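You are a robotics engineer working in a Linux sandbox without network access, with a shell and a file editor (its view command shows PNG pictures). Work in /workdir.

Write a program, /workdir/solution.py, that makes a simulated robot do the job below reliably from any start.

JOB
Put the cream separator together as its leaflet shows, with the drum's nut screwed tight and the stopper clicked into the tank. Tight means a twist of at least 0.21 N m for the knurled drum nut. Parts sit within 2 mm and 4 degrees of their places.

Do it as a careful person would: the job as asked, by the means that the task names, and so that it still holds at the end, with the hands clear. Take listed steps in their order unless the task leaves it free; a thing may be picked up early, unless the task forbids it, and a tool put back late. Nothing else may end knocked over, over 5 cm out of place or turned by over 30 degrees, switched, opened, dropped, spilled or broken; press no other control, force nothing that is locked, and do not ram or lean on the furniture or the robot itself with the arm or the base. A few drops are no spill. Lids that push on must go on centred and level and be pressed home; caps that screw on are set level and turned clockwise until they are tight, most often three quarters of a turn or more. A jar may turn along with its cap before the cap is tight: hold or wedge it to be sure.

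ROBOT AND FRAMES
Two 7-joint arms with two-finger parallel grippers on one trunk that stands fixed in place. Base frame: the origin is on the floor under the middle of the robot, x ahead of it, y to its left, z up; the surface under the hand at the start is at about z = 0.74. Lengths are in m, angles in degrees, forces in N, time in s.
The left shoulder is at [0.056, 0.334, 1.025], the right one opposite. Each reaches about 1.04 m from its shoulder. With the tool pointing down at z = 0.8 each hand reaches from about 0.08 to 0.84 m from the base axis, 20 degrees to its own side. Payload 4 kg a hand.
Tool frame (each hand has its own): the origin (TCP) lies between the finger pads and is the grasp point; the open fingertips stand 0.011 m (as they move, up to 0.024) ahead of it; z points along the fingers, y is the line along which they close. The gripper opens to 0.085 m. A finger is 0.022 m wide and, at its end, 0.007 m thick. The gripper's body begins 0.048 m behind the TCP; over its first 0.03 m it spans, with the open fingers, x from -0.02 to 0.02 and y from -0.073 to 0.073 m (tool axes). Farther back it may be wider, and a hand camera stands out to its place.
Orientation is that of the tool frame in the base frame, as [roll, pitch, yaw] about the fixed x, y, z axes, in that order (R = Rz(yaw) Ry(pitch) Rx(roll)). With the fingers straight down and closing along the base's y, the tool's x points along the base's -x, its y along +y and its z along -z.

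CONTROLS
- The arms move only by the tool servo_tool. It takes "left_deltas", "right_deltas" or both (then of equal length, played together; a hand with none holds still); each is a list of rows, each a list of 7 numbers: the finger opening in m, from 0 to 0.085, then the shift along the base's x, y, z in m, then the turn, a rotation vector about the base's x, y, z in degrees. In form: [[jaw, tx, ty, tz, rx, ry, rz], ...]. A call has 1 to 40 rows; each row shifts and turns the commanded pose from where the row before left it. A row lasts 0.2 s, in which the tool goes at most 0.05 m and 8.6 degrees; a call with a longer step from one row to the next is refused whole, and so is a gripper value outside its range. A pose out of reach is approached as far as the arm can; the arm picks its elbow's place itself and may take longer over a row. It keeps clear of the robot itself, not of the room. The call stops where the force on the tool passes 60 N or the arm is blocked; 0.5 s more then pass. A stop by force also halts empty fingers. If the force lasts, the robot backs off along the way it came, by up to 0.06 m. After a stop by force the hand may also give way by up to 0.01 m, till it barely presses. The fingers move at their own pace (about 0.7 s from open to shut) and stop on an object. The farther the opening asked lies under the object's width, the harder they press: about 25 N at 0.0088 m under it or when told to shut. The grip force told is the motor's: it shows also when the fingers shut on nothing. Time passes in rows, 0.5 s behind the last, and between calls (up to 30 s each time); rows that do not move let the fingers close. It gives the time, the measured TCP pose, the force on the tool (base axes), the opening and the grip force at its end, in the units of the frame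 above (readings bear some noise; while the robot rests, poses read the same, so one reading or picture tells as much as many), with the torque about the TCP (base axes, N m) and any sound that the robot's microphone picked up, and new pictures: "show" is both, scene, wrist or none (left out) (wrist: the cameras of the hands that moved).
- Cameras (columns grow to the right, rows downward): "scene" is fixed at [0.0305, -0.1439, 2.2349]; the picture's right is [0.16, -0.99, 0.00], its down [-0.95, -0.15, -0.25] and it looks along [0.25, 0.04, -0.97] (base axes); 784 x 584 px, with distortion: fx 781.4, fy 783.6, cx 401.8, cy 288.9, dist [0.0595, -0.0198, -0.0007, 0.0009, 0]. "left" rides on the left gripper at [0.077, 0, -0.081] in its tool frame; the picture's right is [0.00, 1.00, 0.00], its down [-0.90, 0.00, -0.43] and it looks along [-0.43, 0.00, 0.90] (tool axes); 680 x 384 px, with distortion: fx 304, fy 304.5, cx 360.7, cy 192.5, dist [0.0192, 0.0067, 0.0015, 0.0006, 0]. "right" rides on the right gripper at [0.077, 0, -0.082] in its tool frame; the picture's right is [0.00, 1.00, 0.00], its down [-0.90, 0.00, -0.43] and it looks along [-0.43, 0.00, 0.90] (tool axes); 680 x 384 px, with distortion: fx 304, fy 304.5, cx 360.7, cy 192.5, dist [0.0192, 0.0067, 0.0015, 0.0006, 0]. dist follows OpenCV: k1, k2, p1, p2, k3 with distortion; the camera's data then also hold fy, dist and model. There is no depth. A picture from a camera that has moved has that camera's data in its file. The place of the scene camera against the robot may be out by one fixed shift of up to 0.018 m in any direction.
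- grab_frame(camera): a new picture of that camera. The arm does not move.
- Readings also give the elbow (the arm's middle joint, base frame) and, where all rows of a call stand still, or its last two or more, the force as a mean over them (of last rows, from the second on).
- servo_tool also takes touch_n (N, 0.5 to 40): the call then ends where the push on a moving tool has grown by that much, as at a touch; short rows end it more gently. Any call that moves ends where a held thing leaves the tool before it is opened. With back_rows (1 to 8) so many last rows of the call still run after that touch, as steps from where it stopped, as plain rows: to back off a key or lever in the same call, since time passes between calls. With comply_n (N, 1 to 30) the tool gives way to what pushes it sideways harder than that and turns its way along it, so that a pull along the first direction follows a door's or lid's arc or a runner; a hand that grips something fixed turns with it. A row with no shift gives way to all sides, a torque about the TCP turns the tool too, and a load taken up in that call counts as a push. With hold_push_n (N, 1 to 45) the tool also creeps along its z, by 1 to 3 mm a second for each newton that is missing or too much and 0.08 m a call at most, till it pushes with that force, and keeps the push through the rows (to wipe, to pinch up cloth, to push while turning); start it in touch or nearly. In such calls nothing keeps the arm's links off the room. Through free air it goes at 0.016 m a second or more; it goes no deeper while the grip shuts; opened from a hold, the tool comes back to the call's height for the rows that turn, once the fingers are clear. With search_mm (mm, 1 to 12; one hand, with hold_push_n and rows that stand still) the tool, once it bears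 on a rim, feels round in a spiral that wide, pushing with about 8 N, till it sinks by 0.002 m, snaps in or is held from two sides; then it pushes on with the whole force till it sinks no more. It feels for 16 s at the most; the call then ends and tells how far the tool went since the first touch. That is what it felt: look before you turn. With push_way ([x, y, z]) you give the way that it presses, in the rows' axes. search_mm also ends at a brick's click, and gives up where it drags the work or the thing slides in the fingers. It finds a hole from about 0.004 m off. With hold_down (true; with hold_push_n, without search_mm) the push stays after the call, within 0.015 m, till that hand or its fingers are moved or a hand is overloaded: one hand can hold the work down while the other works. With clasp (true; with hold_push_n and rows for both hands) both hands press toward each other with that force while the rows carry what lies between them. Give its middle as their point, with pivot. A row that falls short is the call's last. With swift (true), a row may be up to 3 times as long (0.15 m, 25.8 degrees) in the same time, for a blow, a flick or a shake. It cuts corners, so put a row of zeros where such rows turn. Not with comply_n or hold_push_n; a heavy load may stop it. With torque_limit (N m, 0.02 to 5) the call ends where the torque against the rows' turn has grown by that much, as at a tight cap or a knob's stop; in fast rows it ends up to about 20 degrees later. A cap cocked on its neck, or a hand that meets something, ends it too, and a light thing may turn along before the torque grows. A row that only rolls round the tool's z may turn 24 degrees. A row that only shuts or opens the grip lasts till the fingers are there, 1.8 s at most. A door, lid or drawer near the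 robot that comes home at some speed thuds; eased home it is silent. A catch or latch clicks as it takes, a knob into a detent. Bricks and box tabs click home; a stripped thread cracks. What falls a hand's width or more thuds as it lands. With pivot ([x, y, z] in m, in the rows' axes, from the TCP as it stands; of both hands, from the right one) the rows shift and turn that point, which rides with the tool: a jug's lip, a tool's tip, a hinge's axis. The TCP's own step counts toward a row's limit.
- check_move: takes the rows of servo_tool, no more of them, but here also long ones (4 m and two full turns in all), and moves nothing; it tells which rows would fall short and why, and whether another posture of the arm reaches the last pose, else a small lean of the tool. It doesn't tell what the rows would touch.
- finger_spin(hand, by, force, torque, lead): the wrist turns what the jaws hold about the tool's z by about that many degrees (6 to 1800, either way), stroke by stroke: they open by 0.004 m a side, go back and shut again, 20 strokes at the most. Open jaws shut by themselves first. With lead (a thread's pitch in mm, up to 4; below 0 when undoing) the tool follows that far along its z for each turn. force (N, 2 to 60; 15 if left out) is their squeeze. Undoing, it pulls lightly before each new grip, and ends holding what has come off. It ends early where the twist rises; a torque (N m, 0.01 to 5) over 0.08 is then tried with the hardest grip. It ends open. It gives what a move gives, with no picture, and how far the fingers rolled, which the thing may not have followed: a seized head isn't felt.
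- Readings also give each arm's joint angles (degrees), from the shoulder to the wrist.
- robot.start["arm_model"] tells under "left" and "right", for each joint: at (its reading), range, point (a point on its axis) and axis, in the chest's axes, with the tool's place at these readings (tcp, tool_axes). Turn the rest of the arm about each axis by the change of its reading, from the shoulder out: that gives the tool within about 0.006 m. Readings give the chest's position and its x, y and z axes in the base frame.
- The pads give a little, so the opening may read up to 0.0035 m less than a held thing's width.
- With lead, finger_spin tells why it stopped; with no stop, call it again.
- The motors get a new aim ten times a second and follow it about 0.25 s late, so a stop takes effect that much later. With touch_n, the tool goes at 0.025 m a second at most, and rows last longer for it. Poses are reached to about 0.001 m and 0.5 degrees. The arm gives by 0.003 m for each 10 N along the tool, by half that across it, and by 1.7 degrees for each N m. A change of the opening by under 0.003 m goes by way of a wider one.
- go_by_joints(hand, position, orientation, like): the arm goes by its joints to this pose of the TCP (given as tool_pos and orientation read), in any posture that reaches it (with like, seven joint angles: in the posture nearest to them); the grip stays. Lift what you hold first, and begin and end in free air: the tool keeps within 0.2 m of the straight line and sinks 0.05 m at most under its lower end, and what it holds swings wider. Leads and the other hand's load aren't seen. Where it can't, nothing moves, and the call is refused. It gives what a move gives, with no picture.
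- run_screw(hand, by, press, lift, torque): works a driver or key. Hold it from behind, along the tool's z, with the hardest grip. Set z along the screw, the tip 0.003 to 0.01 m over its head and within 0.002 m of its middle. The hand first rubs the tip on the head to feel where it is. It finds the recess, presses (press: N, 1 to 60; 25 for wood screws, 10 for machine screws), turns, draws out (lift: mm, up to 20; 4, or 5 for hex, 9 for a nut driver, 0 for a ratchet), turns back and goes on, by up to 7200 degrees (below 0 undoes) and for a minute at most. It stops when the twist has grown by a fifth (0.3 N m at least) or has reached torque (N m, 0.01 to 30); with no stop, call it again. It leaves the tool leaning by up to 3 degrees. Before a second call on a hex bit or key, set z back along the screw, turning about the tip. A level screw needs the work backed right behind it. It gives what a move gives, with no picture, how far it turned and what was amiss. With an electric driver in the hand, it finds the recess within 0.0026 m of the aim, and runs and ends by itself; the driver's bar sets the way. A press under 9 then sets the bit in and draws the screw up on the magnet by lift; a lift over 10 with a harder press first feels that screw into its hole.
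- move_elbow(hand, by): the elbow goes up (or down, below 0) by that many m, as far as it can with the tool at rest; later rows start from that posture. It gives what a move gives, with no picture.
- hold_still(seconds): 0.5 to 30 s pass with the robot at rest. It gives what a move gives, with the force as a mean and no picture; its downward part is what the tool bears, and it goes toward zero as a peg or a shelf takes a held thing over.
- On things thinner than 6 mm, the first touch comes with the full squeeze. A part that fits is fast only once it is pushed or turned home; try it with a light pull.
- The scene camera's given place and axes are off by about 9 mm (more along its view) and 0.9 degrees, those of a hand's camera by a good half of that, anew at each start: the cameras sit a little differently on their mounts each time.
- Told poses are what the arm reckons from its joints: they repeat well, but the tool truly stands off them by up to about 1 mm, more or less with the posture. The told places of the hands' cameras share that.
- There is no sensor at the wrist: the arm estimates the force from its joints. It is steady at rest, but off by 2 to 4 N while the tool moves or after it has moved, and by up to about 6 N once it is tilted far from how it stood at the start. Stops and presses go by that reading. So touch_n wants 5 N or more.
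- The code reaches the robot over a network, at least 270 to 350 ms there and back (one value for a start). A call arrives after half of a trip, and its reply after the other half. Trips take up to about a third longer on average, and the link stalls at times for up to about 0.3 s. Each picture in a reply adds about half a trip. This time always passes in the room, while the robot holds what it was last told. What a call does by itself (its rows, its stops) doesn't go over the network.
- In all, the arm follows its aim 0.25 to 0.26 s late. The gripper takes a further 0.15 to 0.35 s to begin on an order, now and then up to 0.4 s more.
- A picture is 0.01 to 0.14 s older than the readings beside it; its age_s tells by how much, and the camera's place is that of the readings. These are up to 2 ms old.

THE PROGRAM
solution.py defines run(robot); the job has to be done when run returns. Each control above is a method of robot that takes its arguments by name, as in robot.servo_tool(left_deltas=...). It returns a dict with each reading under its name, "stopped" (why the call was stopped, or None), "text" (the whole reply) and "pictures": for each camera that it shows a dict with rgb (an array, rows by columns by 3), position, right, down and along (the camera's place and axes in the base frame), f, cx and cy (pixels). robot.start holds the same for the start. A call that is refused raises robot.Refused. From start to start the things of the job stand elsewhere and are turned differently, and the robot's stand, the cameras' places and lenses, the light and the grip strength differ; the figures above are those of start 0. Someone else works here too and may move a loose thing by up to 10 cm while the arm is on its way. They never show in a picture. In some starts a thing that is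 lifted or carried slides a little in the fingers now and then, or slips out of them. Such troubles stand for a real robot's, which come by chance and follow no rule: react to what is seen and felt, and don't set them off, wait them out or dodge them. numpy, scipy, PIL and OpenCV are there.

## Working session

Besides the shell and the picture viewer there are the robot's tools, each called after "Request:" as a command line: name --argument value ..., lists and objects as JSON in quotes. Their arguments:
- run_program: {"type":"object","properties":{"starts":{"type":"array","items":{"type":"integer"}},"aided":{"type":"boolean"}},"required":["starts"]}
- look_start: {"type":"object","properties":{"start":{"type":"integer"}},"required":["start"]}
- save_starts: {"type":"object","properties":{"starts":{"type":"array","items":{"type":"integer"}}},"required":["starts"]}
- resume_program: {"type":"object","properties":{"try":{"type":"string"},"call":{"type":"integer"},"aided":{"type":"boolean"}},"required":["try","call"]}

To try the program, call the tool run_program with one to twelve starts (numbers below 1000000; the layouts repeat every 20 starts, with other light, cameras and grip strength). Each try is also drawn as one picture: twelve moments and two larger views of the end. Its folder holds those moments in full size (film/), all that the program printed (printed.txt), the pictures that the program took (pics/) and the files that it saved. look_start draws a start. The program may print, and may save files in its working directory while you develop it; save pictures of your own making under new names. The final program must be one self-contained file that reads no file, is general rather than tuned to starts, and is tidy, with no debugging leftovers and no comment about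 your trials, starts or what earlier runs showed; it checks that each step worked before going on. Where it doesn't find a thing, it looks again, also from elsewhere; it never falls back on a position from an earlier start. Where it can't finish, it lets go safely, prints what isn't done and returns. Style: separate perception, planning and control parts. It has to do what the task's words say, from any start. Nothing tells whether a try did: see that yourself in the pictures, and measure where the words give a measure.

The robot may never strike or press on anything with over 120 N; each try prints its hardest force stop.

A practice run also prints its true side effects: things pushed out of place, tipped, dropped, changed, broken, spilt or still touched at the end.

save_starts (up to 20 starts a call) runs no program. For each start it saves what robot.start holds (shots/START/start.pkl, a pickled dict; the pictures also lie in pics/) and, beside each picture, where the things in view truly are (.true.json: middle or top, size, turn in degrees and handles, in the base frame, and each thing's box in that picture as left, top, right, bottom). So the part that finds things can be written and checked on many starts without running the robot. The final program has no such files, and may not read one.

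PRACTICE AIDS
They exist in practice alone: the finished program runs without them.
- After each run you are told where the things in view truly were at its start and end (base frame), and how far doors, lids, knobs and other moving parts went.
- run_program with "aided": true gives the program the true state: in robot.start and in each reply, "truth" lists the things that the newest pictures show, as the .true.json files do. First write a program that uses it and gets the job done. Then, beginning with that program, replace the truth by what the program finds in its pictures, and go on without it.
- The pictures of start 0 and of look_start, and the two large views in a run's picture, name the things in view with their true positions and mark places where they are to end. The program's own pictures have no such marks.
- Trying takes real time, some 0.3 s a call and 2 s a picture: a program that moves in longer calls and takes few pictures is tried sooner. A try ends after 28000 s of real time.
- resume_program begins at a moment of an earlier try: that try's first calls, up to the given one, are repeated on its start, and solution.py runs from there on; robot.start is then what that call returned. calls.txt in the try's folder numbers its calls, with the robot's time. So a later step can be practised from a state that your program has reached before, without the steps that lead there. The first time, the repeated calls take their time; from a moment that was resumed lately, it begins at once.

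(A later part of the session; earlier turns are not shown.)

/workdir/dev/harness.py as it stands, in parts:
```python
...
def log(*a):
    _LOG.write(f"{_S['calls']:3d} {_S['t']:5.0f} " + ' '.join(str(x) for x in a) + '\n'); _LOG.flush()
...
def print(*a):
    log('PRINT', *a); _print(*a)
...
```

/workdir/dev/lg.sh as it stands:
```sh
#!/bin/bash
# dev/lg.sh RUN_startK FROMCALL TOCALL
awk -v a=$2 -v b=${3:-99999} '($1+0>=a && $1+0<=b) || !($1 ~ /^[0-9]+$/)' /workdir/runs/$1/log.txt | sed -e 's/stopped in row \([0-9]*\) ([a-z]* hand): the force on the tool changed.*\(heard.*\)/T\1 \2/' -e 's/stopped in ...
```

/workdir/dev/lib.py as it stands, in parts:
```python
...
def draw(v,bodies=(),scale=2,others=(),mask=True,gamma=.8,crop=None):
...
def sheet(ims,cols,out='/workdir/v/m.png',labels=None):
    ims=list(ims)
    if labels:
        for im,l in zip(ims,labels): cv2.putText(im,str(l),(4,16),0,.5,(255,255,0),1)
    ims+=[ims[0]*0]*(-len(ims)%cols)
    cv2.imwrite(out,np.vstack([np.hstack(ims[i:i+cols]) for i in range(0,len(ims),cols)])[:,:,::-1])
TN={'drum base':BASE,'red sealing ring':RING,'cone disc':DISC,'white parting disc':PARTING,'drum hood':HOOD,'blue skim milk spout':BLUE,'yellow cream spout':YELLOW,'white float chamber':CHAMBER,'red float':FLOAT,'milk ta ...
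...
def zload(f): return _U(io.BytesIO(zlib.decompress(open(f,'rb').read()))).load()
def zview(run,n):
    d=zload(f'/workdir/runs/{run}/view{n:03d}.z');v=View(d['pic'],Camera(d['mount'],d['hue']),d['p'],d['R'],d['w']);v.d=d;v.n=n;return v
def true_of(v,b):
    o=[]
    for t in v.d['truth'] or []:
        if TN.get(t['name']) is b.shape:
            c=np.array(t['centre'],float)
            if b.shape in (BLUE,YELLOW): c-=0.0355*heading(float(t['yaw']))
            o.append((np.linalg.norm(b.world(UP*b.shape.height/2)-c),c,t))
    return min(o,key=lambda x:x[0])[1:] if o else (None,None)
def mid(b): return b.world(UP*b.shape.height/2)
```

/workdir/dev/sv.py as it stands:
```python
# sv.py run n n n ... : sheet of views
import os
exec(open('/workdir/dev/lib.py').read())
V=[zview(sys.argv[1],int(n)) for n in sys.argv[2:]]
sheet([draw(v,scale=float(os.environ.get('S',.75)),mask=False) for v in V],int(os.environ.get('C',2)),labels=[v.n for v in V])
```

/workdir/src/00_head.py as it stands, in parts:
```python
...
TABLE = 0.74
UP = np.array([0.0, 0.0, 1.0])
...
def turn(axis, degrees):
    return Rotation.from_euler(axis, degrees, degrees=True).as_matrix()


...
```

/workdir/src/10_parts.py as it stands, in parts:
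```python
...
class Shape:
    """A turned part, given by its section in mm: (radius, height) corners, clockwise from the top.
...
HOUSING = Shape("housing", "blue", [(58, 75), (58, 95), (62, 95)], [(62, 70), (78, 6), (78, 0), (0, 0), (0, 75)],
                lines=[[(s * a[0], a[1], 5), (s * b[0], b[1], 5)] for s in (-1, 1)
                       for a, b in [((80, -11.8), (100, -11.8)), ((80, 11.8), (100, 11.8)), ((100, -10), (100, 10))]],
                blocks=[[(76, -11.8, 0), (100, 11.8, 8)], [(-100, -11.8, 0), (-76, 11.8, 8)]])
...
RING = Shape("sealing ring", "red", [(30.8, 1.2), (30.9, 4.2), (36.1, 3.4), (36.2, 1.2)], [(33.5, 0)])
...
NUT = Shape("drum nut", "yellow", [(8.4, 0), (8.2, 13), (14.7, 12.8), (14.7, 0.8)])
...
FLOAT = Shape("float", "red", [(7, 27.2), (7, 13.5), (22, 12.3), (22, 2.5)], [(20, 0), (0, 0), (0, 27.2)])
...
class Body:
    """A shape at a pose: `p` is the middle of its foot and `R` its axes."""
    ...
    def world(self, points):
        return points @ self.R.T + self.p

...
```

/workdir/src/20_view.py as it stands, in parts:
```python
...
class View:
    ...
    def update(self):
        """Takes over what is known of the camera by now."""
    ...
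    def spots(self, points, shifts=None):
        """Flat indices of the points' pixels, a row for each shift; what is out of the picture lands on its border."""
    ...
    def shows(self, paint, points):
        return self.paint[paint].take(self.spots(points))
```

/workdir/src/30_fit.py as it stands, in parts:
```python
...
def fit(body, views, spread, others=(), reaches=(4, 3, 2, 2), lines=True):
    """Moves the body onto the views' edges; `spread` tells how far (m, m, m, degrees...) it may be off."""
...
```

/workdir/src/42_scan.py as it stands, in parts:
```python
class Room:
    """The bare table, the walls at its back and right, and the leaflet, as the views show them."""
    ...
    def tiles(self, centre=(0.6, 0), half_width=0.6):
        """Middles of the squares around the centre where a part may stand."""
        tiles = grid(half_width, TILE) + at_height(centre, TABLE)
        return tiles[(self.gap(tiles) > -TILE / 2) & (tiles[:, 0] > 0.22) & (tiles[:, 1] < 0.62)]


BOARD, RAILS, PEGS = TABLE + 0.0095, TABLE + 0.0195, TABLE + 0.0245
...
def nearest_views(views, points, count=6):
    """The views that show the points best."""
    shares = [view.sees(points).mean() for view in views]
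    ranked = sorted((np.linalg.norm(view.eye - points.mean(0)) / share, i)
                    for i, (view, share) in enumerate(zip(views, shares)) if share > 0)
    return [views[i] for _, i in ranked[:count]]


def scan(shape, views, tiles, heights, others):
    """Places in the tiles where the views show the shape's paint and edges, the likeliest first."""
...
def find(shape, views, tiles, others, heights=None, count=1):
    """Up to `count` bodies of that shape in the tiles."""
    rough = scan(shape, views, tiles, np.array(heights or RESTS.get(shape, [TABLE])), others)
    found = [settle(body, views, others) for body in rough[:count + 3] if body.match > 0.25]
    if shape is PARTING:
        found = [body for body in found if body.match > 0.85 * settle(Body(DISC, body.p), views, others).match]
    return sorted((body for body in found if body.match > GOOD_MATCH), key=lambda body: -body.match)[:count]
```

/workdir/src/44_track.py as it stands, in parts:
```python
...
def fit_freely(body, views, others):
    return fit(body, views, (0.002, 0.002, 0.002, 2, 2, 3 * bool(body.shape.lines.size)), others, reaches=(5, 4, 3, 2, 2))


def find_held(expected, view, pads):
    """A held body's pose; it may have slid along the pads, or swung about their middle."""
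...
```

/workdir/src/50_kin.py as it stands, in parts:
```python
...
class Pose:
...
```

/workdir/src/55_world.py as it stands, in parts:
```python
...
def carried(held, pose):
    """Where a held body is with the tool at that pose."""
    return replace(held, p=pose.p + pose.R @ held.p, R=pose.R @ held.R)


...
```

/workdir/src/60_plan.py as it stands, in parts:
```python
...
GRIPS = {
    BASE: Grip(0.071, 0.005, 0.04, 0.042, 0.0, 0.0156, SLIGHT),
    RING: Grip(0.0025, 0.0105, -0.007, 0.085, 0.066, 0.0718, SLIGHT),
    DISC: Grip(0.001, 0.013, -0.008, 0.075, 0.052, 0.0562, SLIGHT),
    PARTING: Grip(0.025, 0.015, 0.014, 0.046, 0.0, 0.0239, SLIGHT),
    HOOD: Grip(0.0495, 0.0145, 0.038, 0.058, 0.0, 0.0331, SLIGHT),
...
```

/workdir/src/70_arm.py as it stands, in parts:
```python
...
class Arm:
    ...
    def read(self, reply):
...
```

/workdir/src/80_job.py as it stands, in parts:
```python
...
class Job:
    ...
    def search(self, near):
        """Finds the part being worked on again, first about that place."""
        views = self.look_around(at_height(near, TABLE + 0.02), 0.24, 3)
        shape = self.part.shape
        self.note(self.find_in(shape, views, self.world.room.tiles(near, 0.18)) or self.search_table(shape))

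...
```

```bash
cd /workdir; dev/lg.sh 016_start18 70 110 | head -16; echo; dev/lg.sh 016_start42 84 113; echo; dev/lg.sh 016_start17 0 40 | grep -v "find [a-z ]* 18v \["; python dev/sv.py 016_start42 33 34 35 36
```

```text
 70 238 left [483.5 -39. 855. ] w72.0 T27
 71 255 left {'hold_push_n': 8, 'search_mm': 4} [483.9 -39.3 855. ] w72.0 the left tool went since the first touch: [-0.0001, 0.0001, 0.0]
 72 257 left [484.4 -39.5 855. ] w72.0 T3
 72 257 lower False from [-0.4 0.2 89.2] to [ 0.8 -0.8 19.1] q3 4
 73 259 PRINT sealing ring: it doesn't go down to its place; trying again
 75 267 left [502.6 331.2 771.9] w72.0 T17
 76 268 jaw 85 w85.0 [502.6 331.1 771.9] f [ 0.9 -0.6 0.2]
 80 280 find sealing ring 3v 
 81 283 go_by_joints left {} [469. -25.7 999.5] w85.0 
 92 321 find sealing ring 10v [502.8 333.2 749.5]m0.67
 92 321 choose sealing ring left cost1.0 lean0 yaw90>45 to[484.2 -40.1 828.7]
 93 325 go_by_joints right {} [ 420.5 -200.2 1080. ] w85.3 
 95 332 refind v41 sealing ring [499.4 336.7 749.5] tilt0.0 m0.53 err[-3.6 5.7 -9.4] ttilt0 d[-3.4 3.5 -0. ]
103 344 jaw 66 w71.6 [499. 336.1 765.1] f [ 0.8 -0.4 -0.1]
105 350 find_held v42 sealing ring [479.8 -42.9 929.7] tilt0.9 yaw-45.0 m0.52 err[ 0.8 1.1 -1.2] ttilt4 dhand[ 4.7 0. -11.1] w71.6
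108 354 find_held v43 sealing ring [482.9 -39.8 918.4] tilt0.6 yaw-45.5 m0.54 err[ 1. 1.2 -0.5] ttilt4 dhand[ 0.1 -0. -0.3] w71.6

 88 249 jaw 52 w57.7 [360.2 80.9 778.8] f [-0.7 1.5 2.7]
 90 255 find_held v32 cone disc [533.2 -89.7 917.8] tilt1.2 m0.73 err[0.2 1.2 1.8] ttilt1 dhand[ 0.5 0.3 -1.5] w57.7
 94 264 left [534.7 -88.5 860.7] w57.7 T27
 94 264 lower False from [ 0.5 -0.1 73.2] to [ 0.4 -0.1 5.2] q3 7
 96 268 find_held v33 cone disc [533.9 -88.9 916.3] tilt0.4 m0.74 err[-0.1 1.1 2.3] ttilt1 dhand[ 0.4 0. -0.5] w57.7
 97 274 left [534.9 -88.6 860.6] w57.7 T27
 98 292 left {'hold_push_n': 8, 'search_mm': 4} [538.5 -82.3 858.8] w56.2 the left tool went since the first touch: [0.0036, 0.0063, -0.0015]
 99 293 left [539.6 -81.2 859.6] w55.8 T4
 99 293 lower False from [ 0.1 -0. 73.3] to [5. 6.6 4.6] q3 3
101 297 find_held v34 cone disc [530.1 -94.4 902.9] tilt12.2 yaw-0.8 m0.42 err[ 2.2 3.6 -11.2] ttilt12 dhand[ 5.3 -0.7 11.3] w55.8
101 297 PRINT cone disc: it isn't seen in the fingers; trying again
103 304 left [362.1 80.9 773.9] w51.5 stopped in row 18 (left hand): the held thing left the tool; the commanded pose is now the measured one
104 306 jaw 75 w75.7 [362. 80.8 773.9] f [0. 1. 0.]
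108 318 find cone disc 3v 
109 321 go_by_joints left {} [519. -75.2 999.2] w85.0 
112 330 go_by_joints left {} [ 579.9 139.8 1080. ] w85.0 

 1 6 go_by_joints right {} [ 380.3 -310. 1100.1] w85.3 
 2 8 go_by_joints left {} [ 359.6 270.3 1080.3] w85.3 
 9 30 calibrate housing [484.2 -89.9 740. ] tilt0.0 m0.85 mount[-3.7 3.2 -2.3][-0.1 0.4 0.2]
 17 61 calibrate housing [483.6 -90.1 740. ] tilt0.0 m0.77 mount[ 2.6 0.7 -14.4][-0.2 -0.3 -0.1]
 18 68 aim_lugs housing [483.9 -90. 740. ] tilt0.0 yaw0.1 m0.76 
 18 68 find drum nut 18v 
 19 101 go_by_joints left {} [ 380.6 360.5 1099.8] w85.3 
 24 116 go_by_joints left {} [ 420.6 280.1 1080.3] w85.3 
 31 140 find drum nut 10v 
 38 166 find drum nut 6v 
 38 166 PRINT Stopped: the drum nut wasn't found. Not done: drum base, sealing ring, cone disc, cone disc, cone disc, cone disc, cone disc, parting disc, drum hood, drum nut, 
 39 169 END cpu46
```

View /workdir/v/m.png

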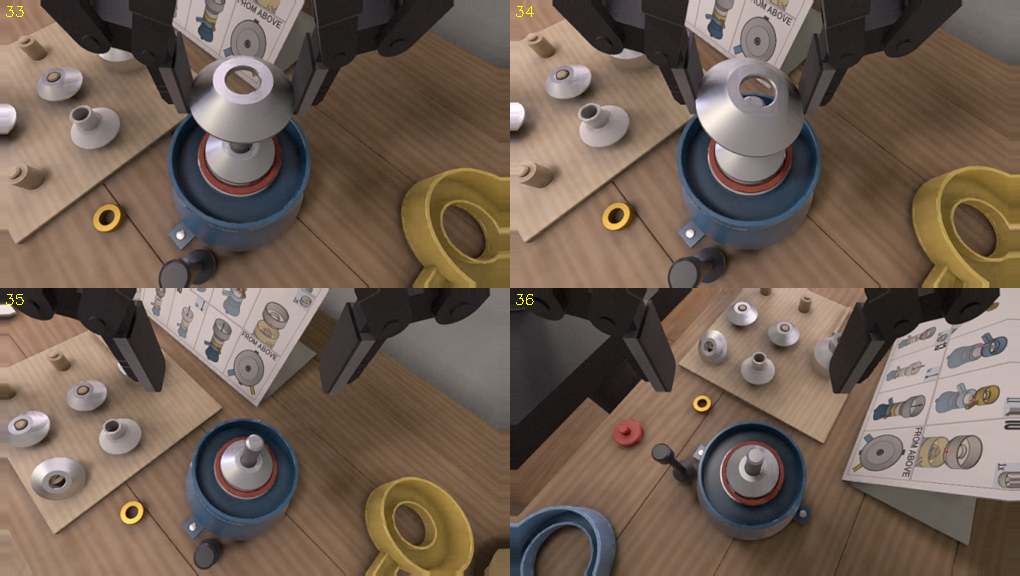

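```bash
cd /workdir; export OMP_NUM_THREADS=1 OPENBLAS_NUM_THREADS=1; cat > dev/t22.py <<'E'
exec(open('/workdir/dev/lib.py').read())
run='016_start17';V=[zview(run,n) for n in range(1,35)]
b=Body(NUT,np.array([.338,-.012,.74]))
last={v.d['side']:v.d['mount'] for v in V}
for v in V: v.camera.mount=last[v.d['side']];v.update()
near=nearest_views(V,b.world(NUT.skin),8)
for v in near:
    P=b.world(NUT.skin);h=(v.hue-v.camera.table_hue).reshape(-1,2)[v.spots(P)]
    print(v.n,v.d['side'],v.camera.table_hue*100,np.median(h,0)*100,v.shows('yellow',P).mean(),fit(b,[v],(.002,.002,0,0,0,0)).match)
sheet([draw(v,[],2,crop=(b.p,100)) for v in near],8,labels=[v.n for v in near])
job_room=Room(V[:18]);t=job_room.tiles(b.p,.06)
print(find(NUT,V[:18],t,[Body(HOUSING,np.array([.484,-.09,.74]))]), scan(NUT,V[:18],t,np.array([TABLE]),[Body(HOUSING,np.array([.484,-.09,.74]))]))
E
python dev/t22.py | cut -c1-300; grep " find " runs/016_start17/log.txt | head -12 | cut -c1-150
```

```text
9 left [ 22.8 -24.5] [  3.6 -42.9] 0.95 0.7328620575264875
15 right [ 20.7 -25.7] [-20.2  23.8] 0.025 0.7297991291925416
17 right [ 20.7 -25.7] [ -9.1 -28.5] 1.0 0.7815559359932425
8 left [ 22.8 -24.5] [-21.5  17.7] 0.0 0.8117836501481415
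16 right [ 20.7 -25.7] [-19.8  22.1] 0.0 0.7147499842410724
1 left [ 19.  -23.5] [  6.8 -48.3] 0.9 0.8072970787764936
23 left [ 22.8 -24.5] [  3.6 -38.8] 1.0 0.8412645075032916
28 right [ 20.7 -25.7] [ -8.9 -24.9] 1.0 0.7908927054158611
[] []
 18    68 find milk tank 18v [ 660.6 -381.3  740. ]m0.80
 18    68 find blue spout 18v [ 316.  -226.4  740. ]m0.82
 18    68 find yellow spout 18v [ 482.2 -278.8  740. ]m0.86
 18    68 find float chamber 18v [ 365.2 -498.8  740. ]m0.76
 18    68 find sealing ring 18v [510.3 318.  759.5]m0.81
 18    68 find float 18v [ 611.9 -155.5  740. ]m0.80
 18    68 find drum nut 18v 
 18    68 find stopper 18v [ 474.3 -455.7  740. ]m0.82
 18    68 find drum hood 18v [520.8 219.5 749.5]m0.72
 18    68 find drum base 18v [531.1 119.9 749.5]m0.71
 18    68 find parting disc 18v [431.3 114.6 764.5]m0.76
 18    68 find cone disc 18v [332.  199.6 764.5]m0.86 [341.7 105.3 764.5]m0.83 [321.9 294.4 764.5]m0.83 [411.6 303.5 764.5]m0.79 [421.5 209.  764.5]m0
```

View /workdir/v/m.png

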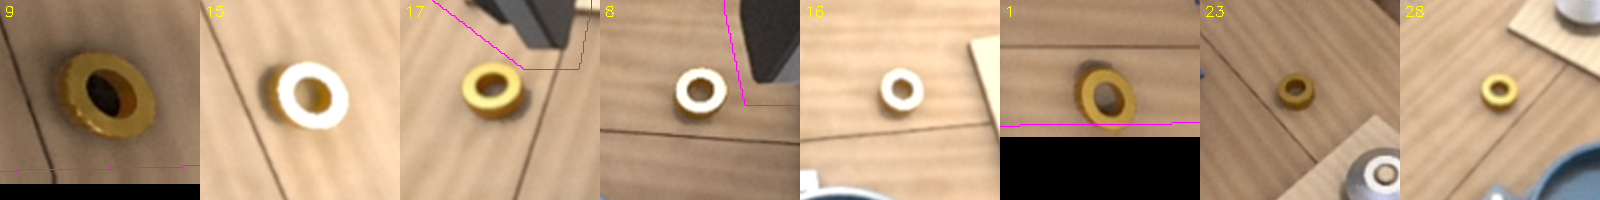

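```bash
cd /workdir; export OMP_NUM_THREADS=1 OPENBLAS_NUM_THREADS=1; ls -l --time-style=full-iso runs/016_start*/log.txt | awk '{print $7,$9}'
cat > dev/t23.py <<'E'
exec(open('/workdir/dev/lib.py').read())
ims=[]
for run,n in (('016_start41',64),('016_start43',60),('016_start18',23),('016_start43',23)):
    v=zview(run,n);e=carried(v.d['held'],Pose(v.tool_p,v.tool_R))
    near=fit_freely(e,[v],());f=find_held(e,v,v.tool_p+GRIPS[e.shape].ahead*v.tool_R[:,2])
    print(near.match,near.tilt,f.match,f.tilt)
    s=4 if e.shape is FLOAT else 2.4
    ims+=[draw(v,B,s,mask=False,crop=(mid(e),240)) for B in ([],[near],[f])]
sheet(ims[:3]+ims[6:9],3)
E
python dev/t23.py
```

```text
13:34:43.020819547 runs/016_start16/log.txt
13:25:27.980090621 runs/016_start17/log.txt
14:04:48.185453712 runs/016_start18/log.txt
13:51:29.707604495 runs/016_start19/log.txt
13:45:23.767620929 runs/016_start40/log.txt
13:58:39.003585216 runs/016_start41/log.txt
13:31:36.403658085 runs/016_start42/log.txt
13:44:14.927624020 runs/016_start43/log.txt
0.7066669060096583 0.963660504202341 0.7812049575337763 9.24081142891805
0.7031910952396321 1.218013514466025 0.7031910952396321 1.218013514466025
0.49373429794291807 1.8664247467612758 0.5714267099863973 1.215094834786721Traceback (most recent call last):
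  File "/workdir/dev/t23.py", line 8, in <module>
    ims+=[draw(v,B,s,mask=False,crop=(mid(e),240)) for B in ([],[near],[f])]
          ~~~~^^^^^^^^^^^^^^^^^^^^^^^^^^^^^^^^^^^^
  File "<string>", line 18, in draw
TypeError: slice indices must be integers or None or have an __index__ method
```

View /workdir/v/m.png

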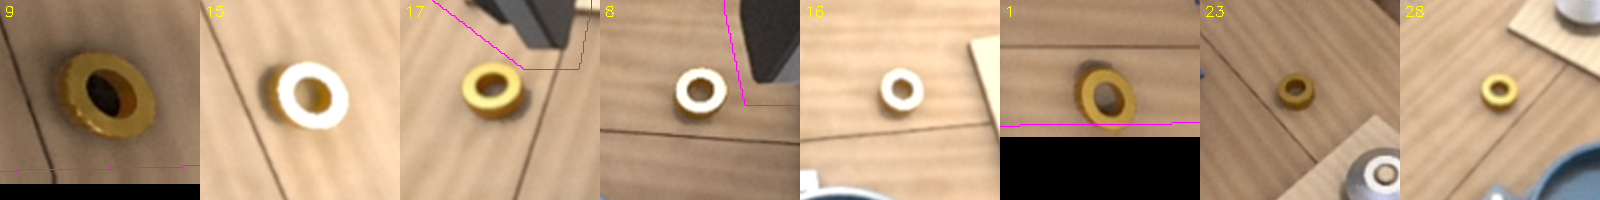

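```bash
cd /workdir; export OMP_NUM_THREADS=1 OPENBLAS_NUM_THREADS=1; sed -i 's/s=4 if e.shape is FLOAT else 2.4/s=3 if e.shape is FLOAT else 2/; s/crop=(mid(e),240)/crop=(mid(e),200)/' dev/t23.py; python dev/t23.py
```

```text
0.7066669060096583 0.963660504202341 0.7812049575337763 9.24081142891805
0.7031910952396321 1.218013514466025 0.7031910952396321 1.218013514466025
0.49373429794291807 1.8664247467612758 0.5714267099863973 1.215094834786721
0.6071908925697482 1.9359675868417814 0.6071908925697482 1.9359675868417814
```

View /workdir/v/m.png

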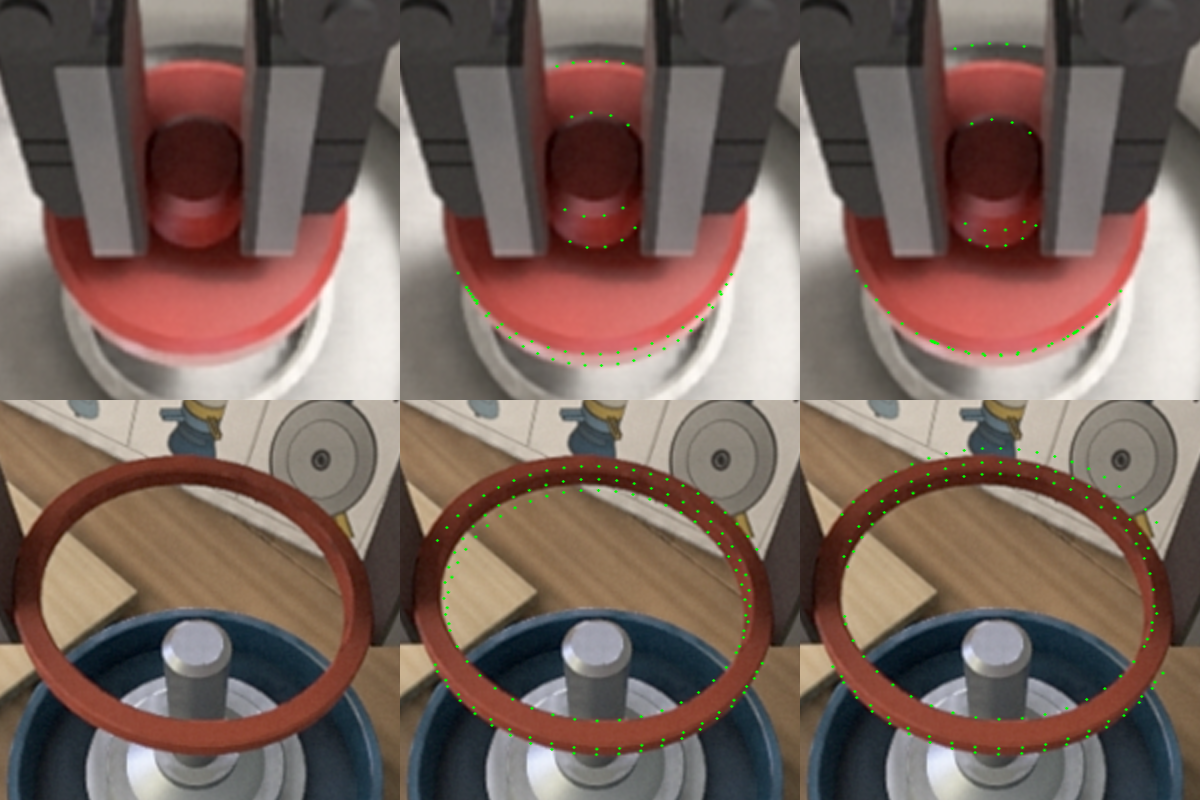

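```bash
cd /workdir; export OMP_NUM_THREADS=1 OPENBLAS_NUM_THREADS=1; cat >> dev/lib.py <<'E'
import re
def logged(pattern,key):
    for f in sorted(glob.glob(f'/workdir/runs/{pattern}/log.txt')):
        for l in open(f):
            m=re.search(key+r' v([\d,]+)',l)
            if m: yield f.split('/')[-2],[int(x) for x in m[1].split(',')],l
E
cat > dev/t24.py <<'E'
# refine ring / float / disc / nut sections on held views with free poses
exec(open('/workdir/dev/lib.py').read())
from scipy.optimize import least_squares
for sh in (RING,FLOAT):
    D=[]
    for run,ns,l in logged('01[56]_*','find_held'):
        if f' {sh.name} [' in l:
            v=zview(run,ns[0]);e=carried(v.d['held'],Pose(v.tool_p,v.tool_R));c,t=true_of(v,e)
            if t and t['tilt']<3: D.append((v,replace(e,p=c-UP*sh.height/2),t,run))
    print(sh.name,len(D),D[0][2]['size'])
    ims=[draw(v,[fit(b,[v],(.001,.001,.0001,1,1,0))],4,mask=False,crop=(mid(b)+(.03*v.tool_R[:,0] if sh is RING else 0),170)) for v,b,t,r in D[:4]]
    if sh is RING: ims0=[draw(v,[fit(b,[v],(.001,.001,.0001,1,1,0))],4,mask=False,crop=(mid(b)-.03*v.tool_R[:,0],170)) for v,b,t,r in D[:4]];A=ims0+ims
sheet(A+ims,4)
E
python dev/t24.py
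```

```text
sealing ring 11 [0.072, 0.072, 0.005]
float 6 [0.044, 0.044, 0.028]
```

View /workdir/v/m.png

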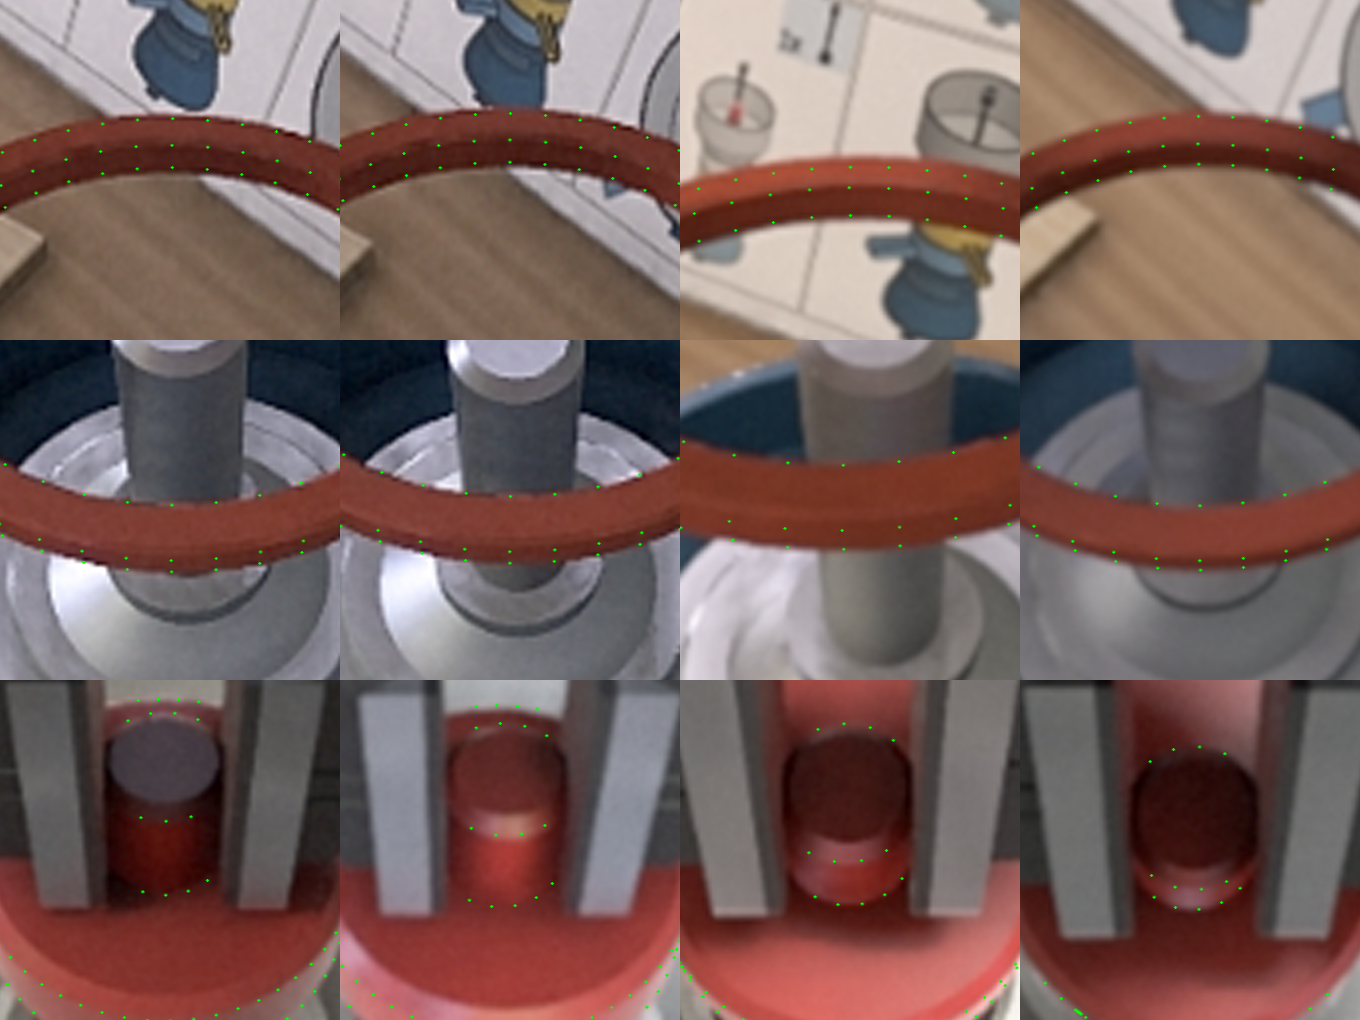

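```bash
cd /workdir; export OMP_NUM_THREADS=1 OPENBLAS_NUM_THREADS=1
cat > dev/t25.py <<'E'
exec(open('/workdir/dev/lib.py').read())
run='016_start43'
names={}
for n in range(1,68):
    d=zload(f'/workdir/runs/{run}/view{n:03d}.z')
    for t in d['truth'] or []: names.setdefault(t['name'],t)
for k,t in names.items(): print(k,t['size'],t['foot_top_z'], t['centre'] if k not in TN else '', t['yaw'] if k not in TN else '')
PEG=Shape('peg','wood',[(7,36),(7,27),(12,27),(12,0)],[(0,0),(0,36)])
R=turn('z',-91+90);c=np.array([.538,.307,BOARD])
pegs=[Body(PEG,c+R@np.array([x,y,0])) for x in (-.1,-.01) for y in (-.095,0,.095)]
RAIL=Shape('r','wood',[(1,0)],[(0,0),(0,1)],lines=[[(x,-45,z),(x,45,z)] for x in (67,73,107,113) for z in (10,)]+[[(s*145,-145,0),(s*145,145,0)] for s in (-1,1)]+[[(-145,s*145,0),(145,s*145,0)] for s in (-1,1)])
r=Body(RAIL,c+R@np.array([0,.095,0]),R);RAIL.radius=.03
sheet([draw(zview(run,n),pegs+[r],2,mask=False) for n in (44,)],1)
E
python dev/t25.py
```

```text
drum base [0.074, 0.074, 0.088] [0.749, 0.837]  
red sealing ring [0.072, 0.072, 0.005] [0.759, 0.764]  
cone disc [0.058, 0.057, 0.014] [0.764, 0.778]  
white parting disc [0.058, 0.057, 0.032] [0.764, 0.797]  
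drum hood [0.073, 0.073, 0.057] [0.749, 0.806]  
blue skim milk spout [0.195, 0.124, 0.042] [0.74, 0.782]  
yellow cream spout [0.195, 0.124, 0.045] [0.74, 0.785]  
white float chamber [0.124, 0.124, 0.043] [0.74, 0.783]  
red float [0.044, 0.044, 0.028] [0.74, 0.768]  
milk tank [0.18, 0.18, 0.1] [0.74, 0.84]  
knurled drum nut [0.03, 0.029, 0.013] [0.74, 0.753]  
tank stopper [0.032, 0.032, 0.117] [0.74, 0.857]  
```

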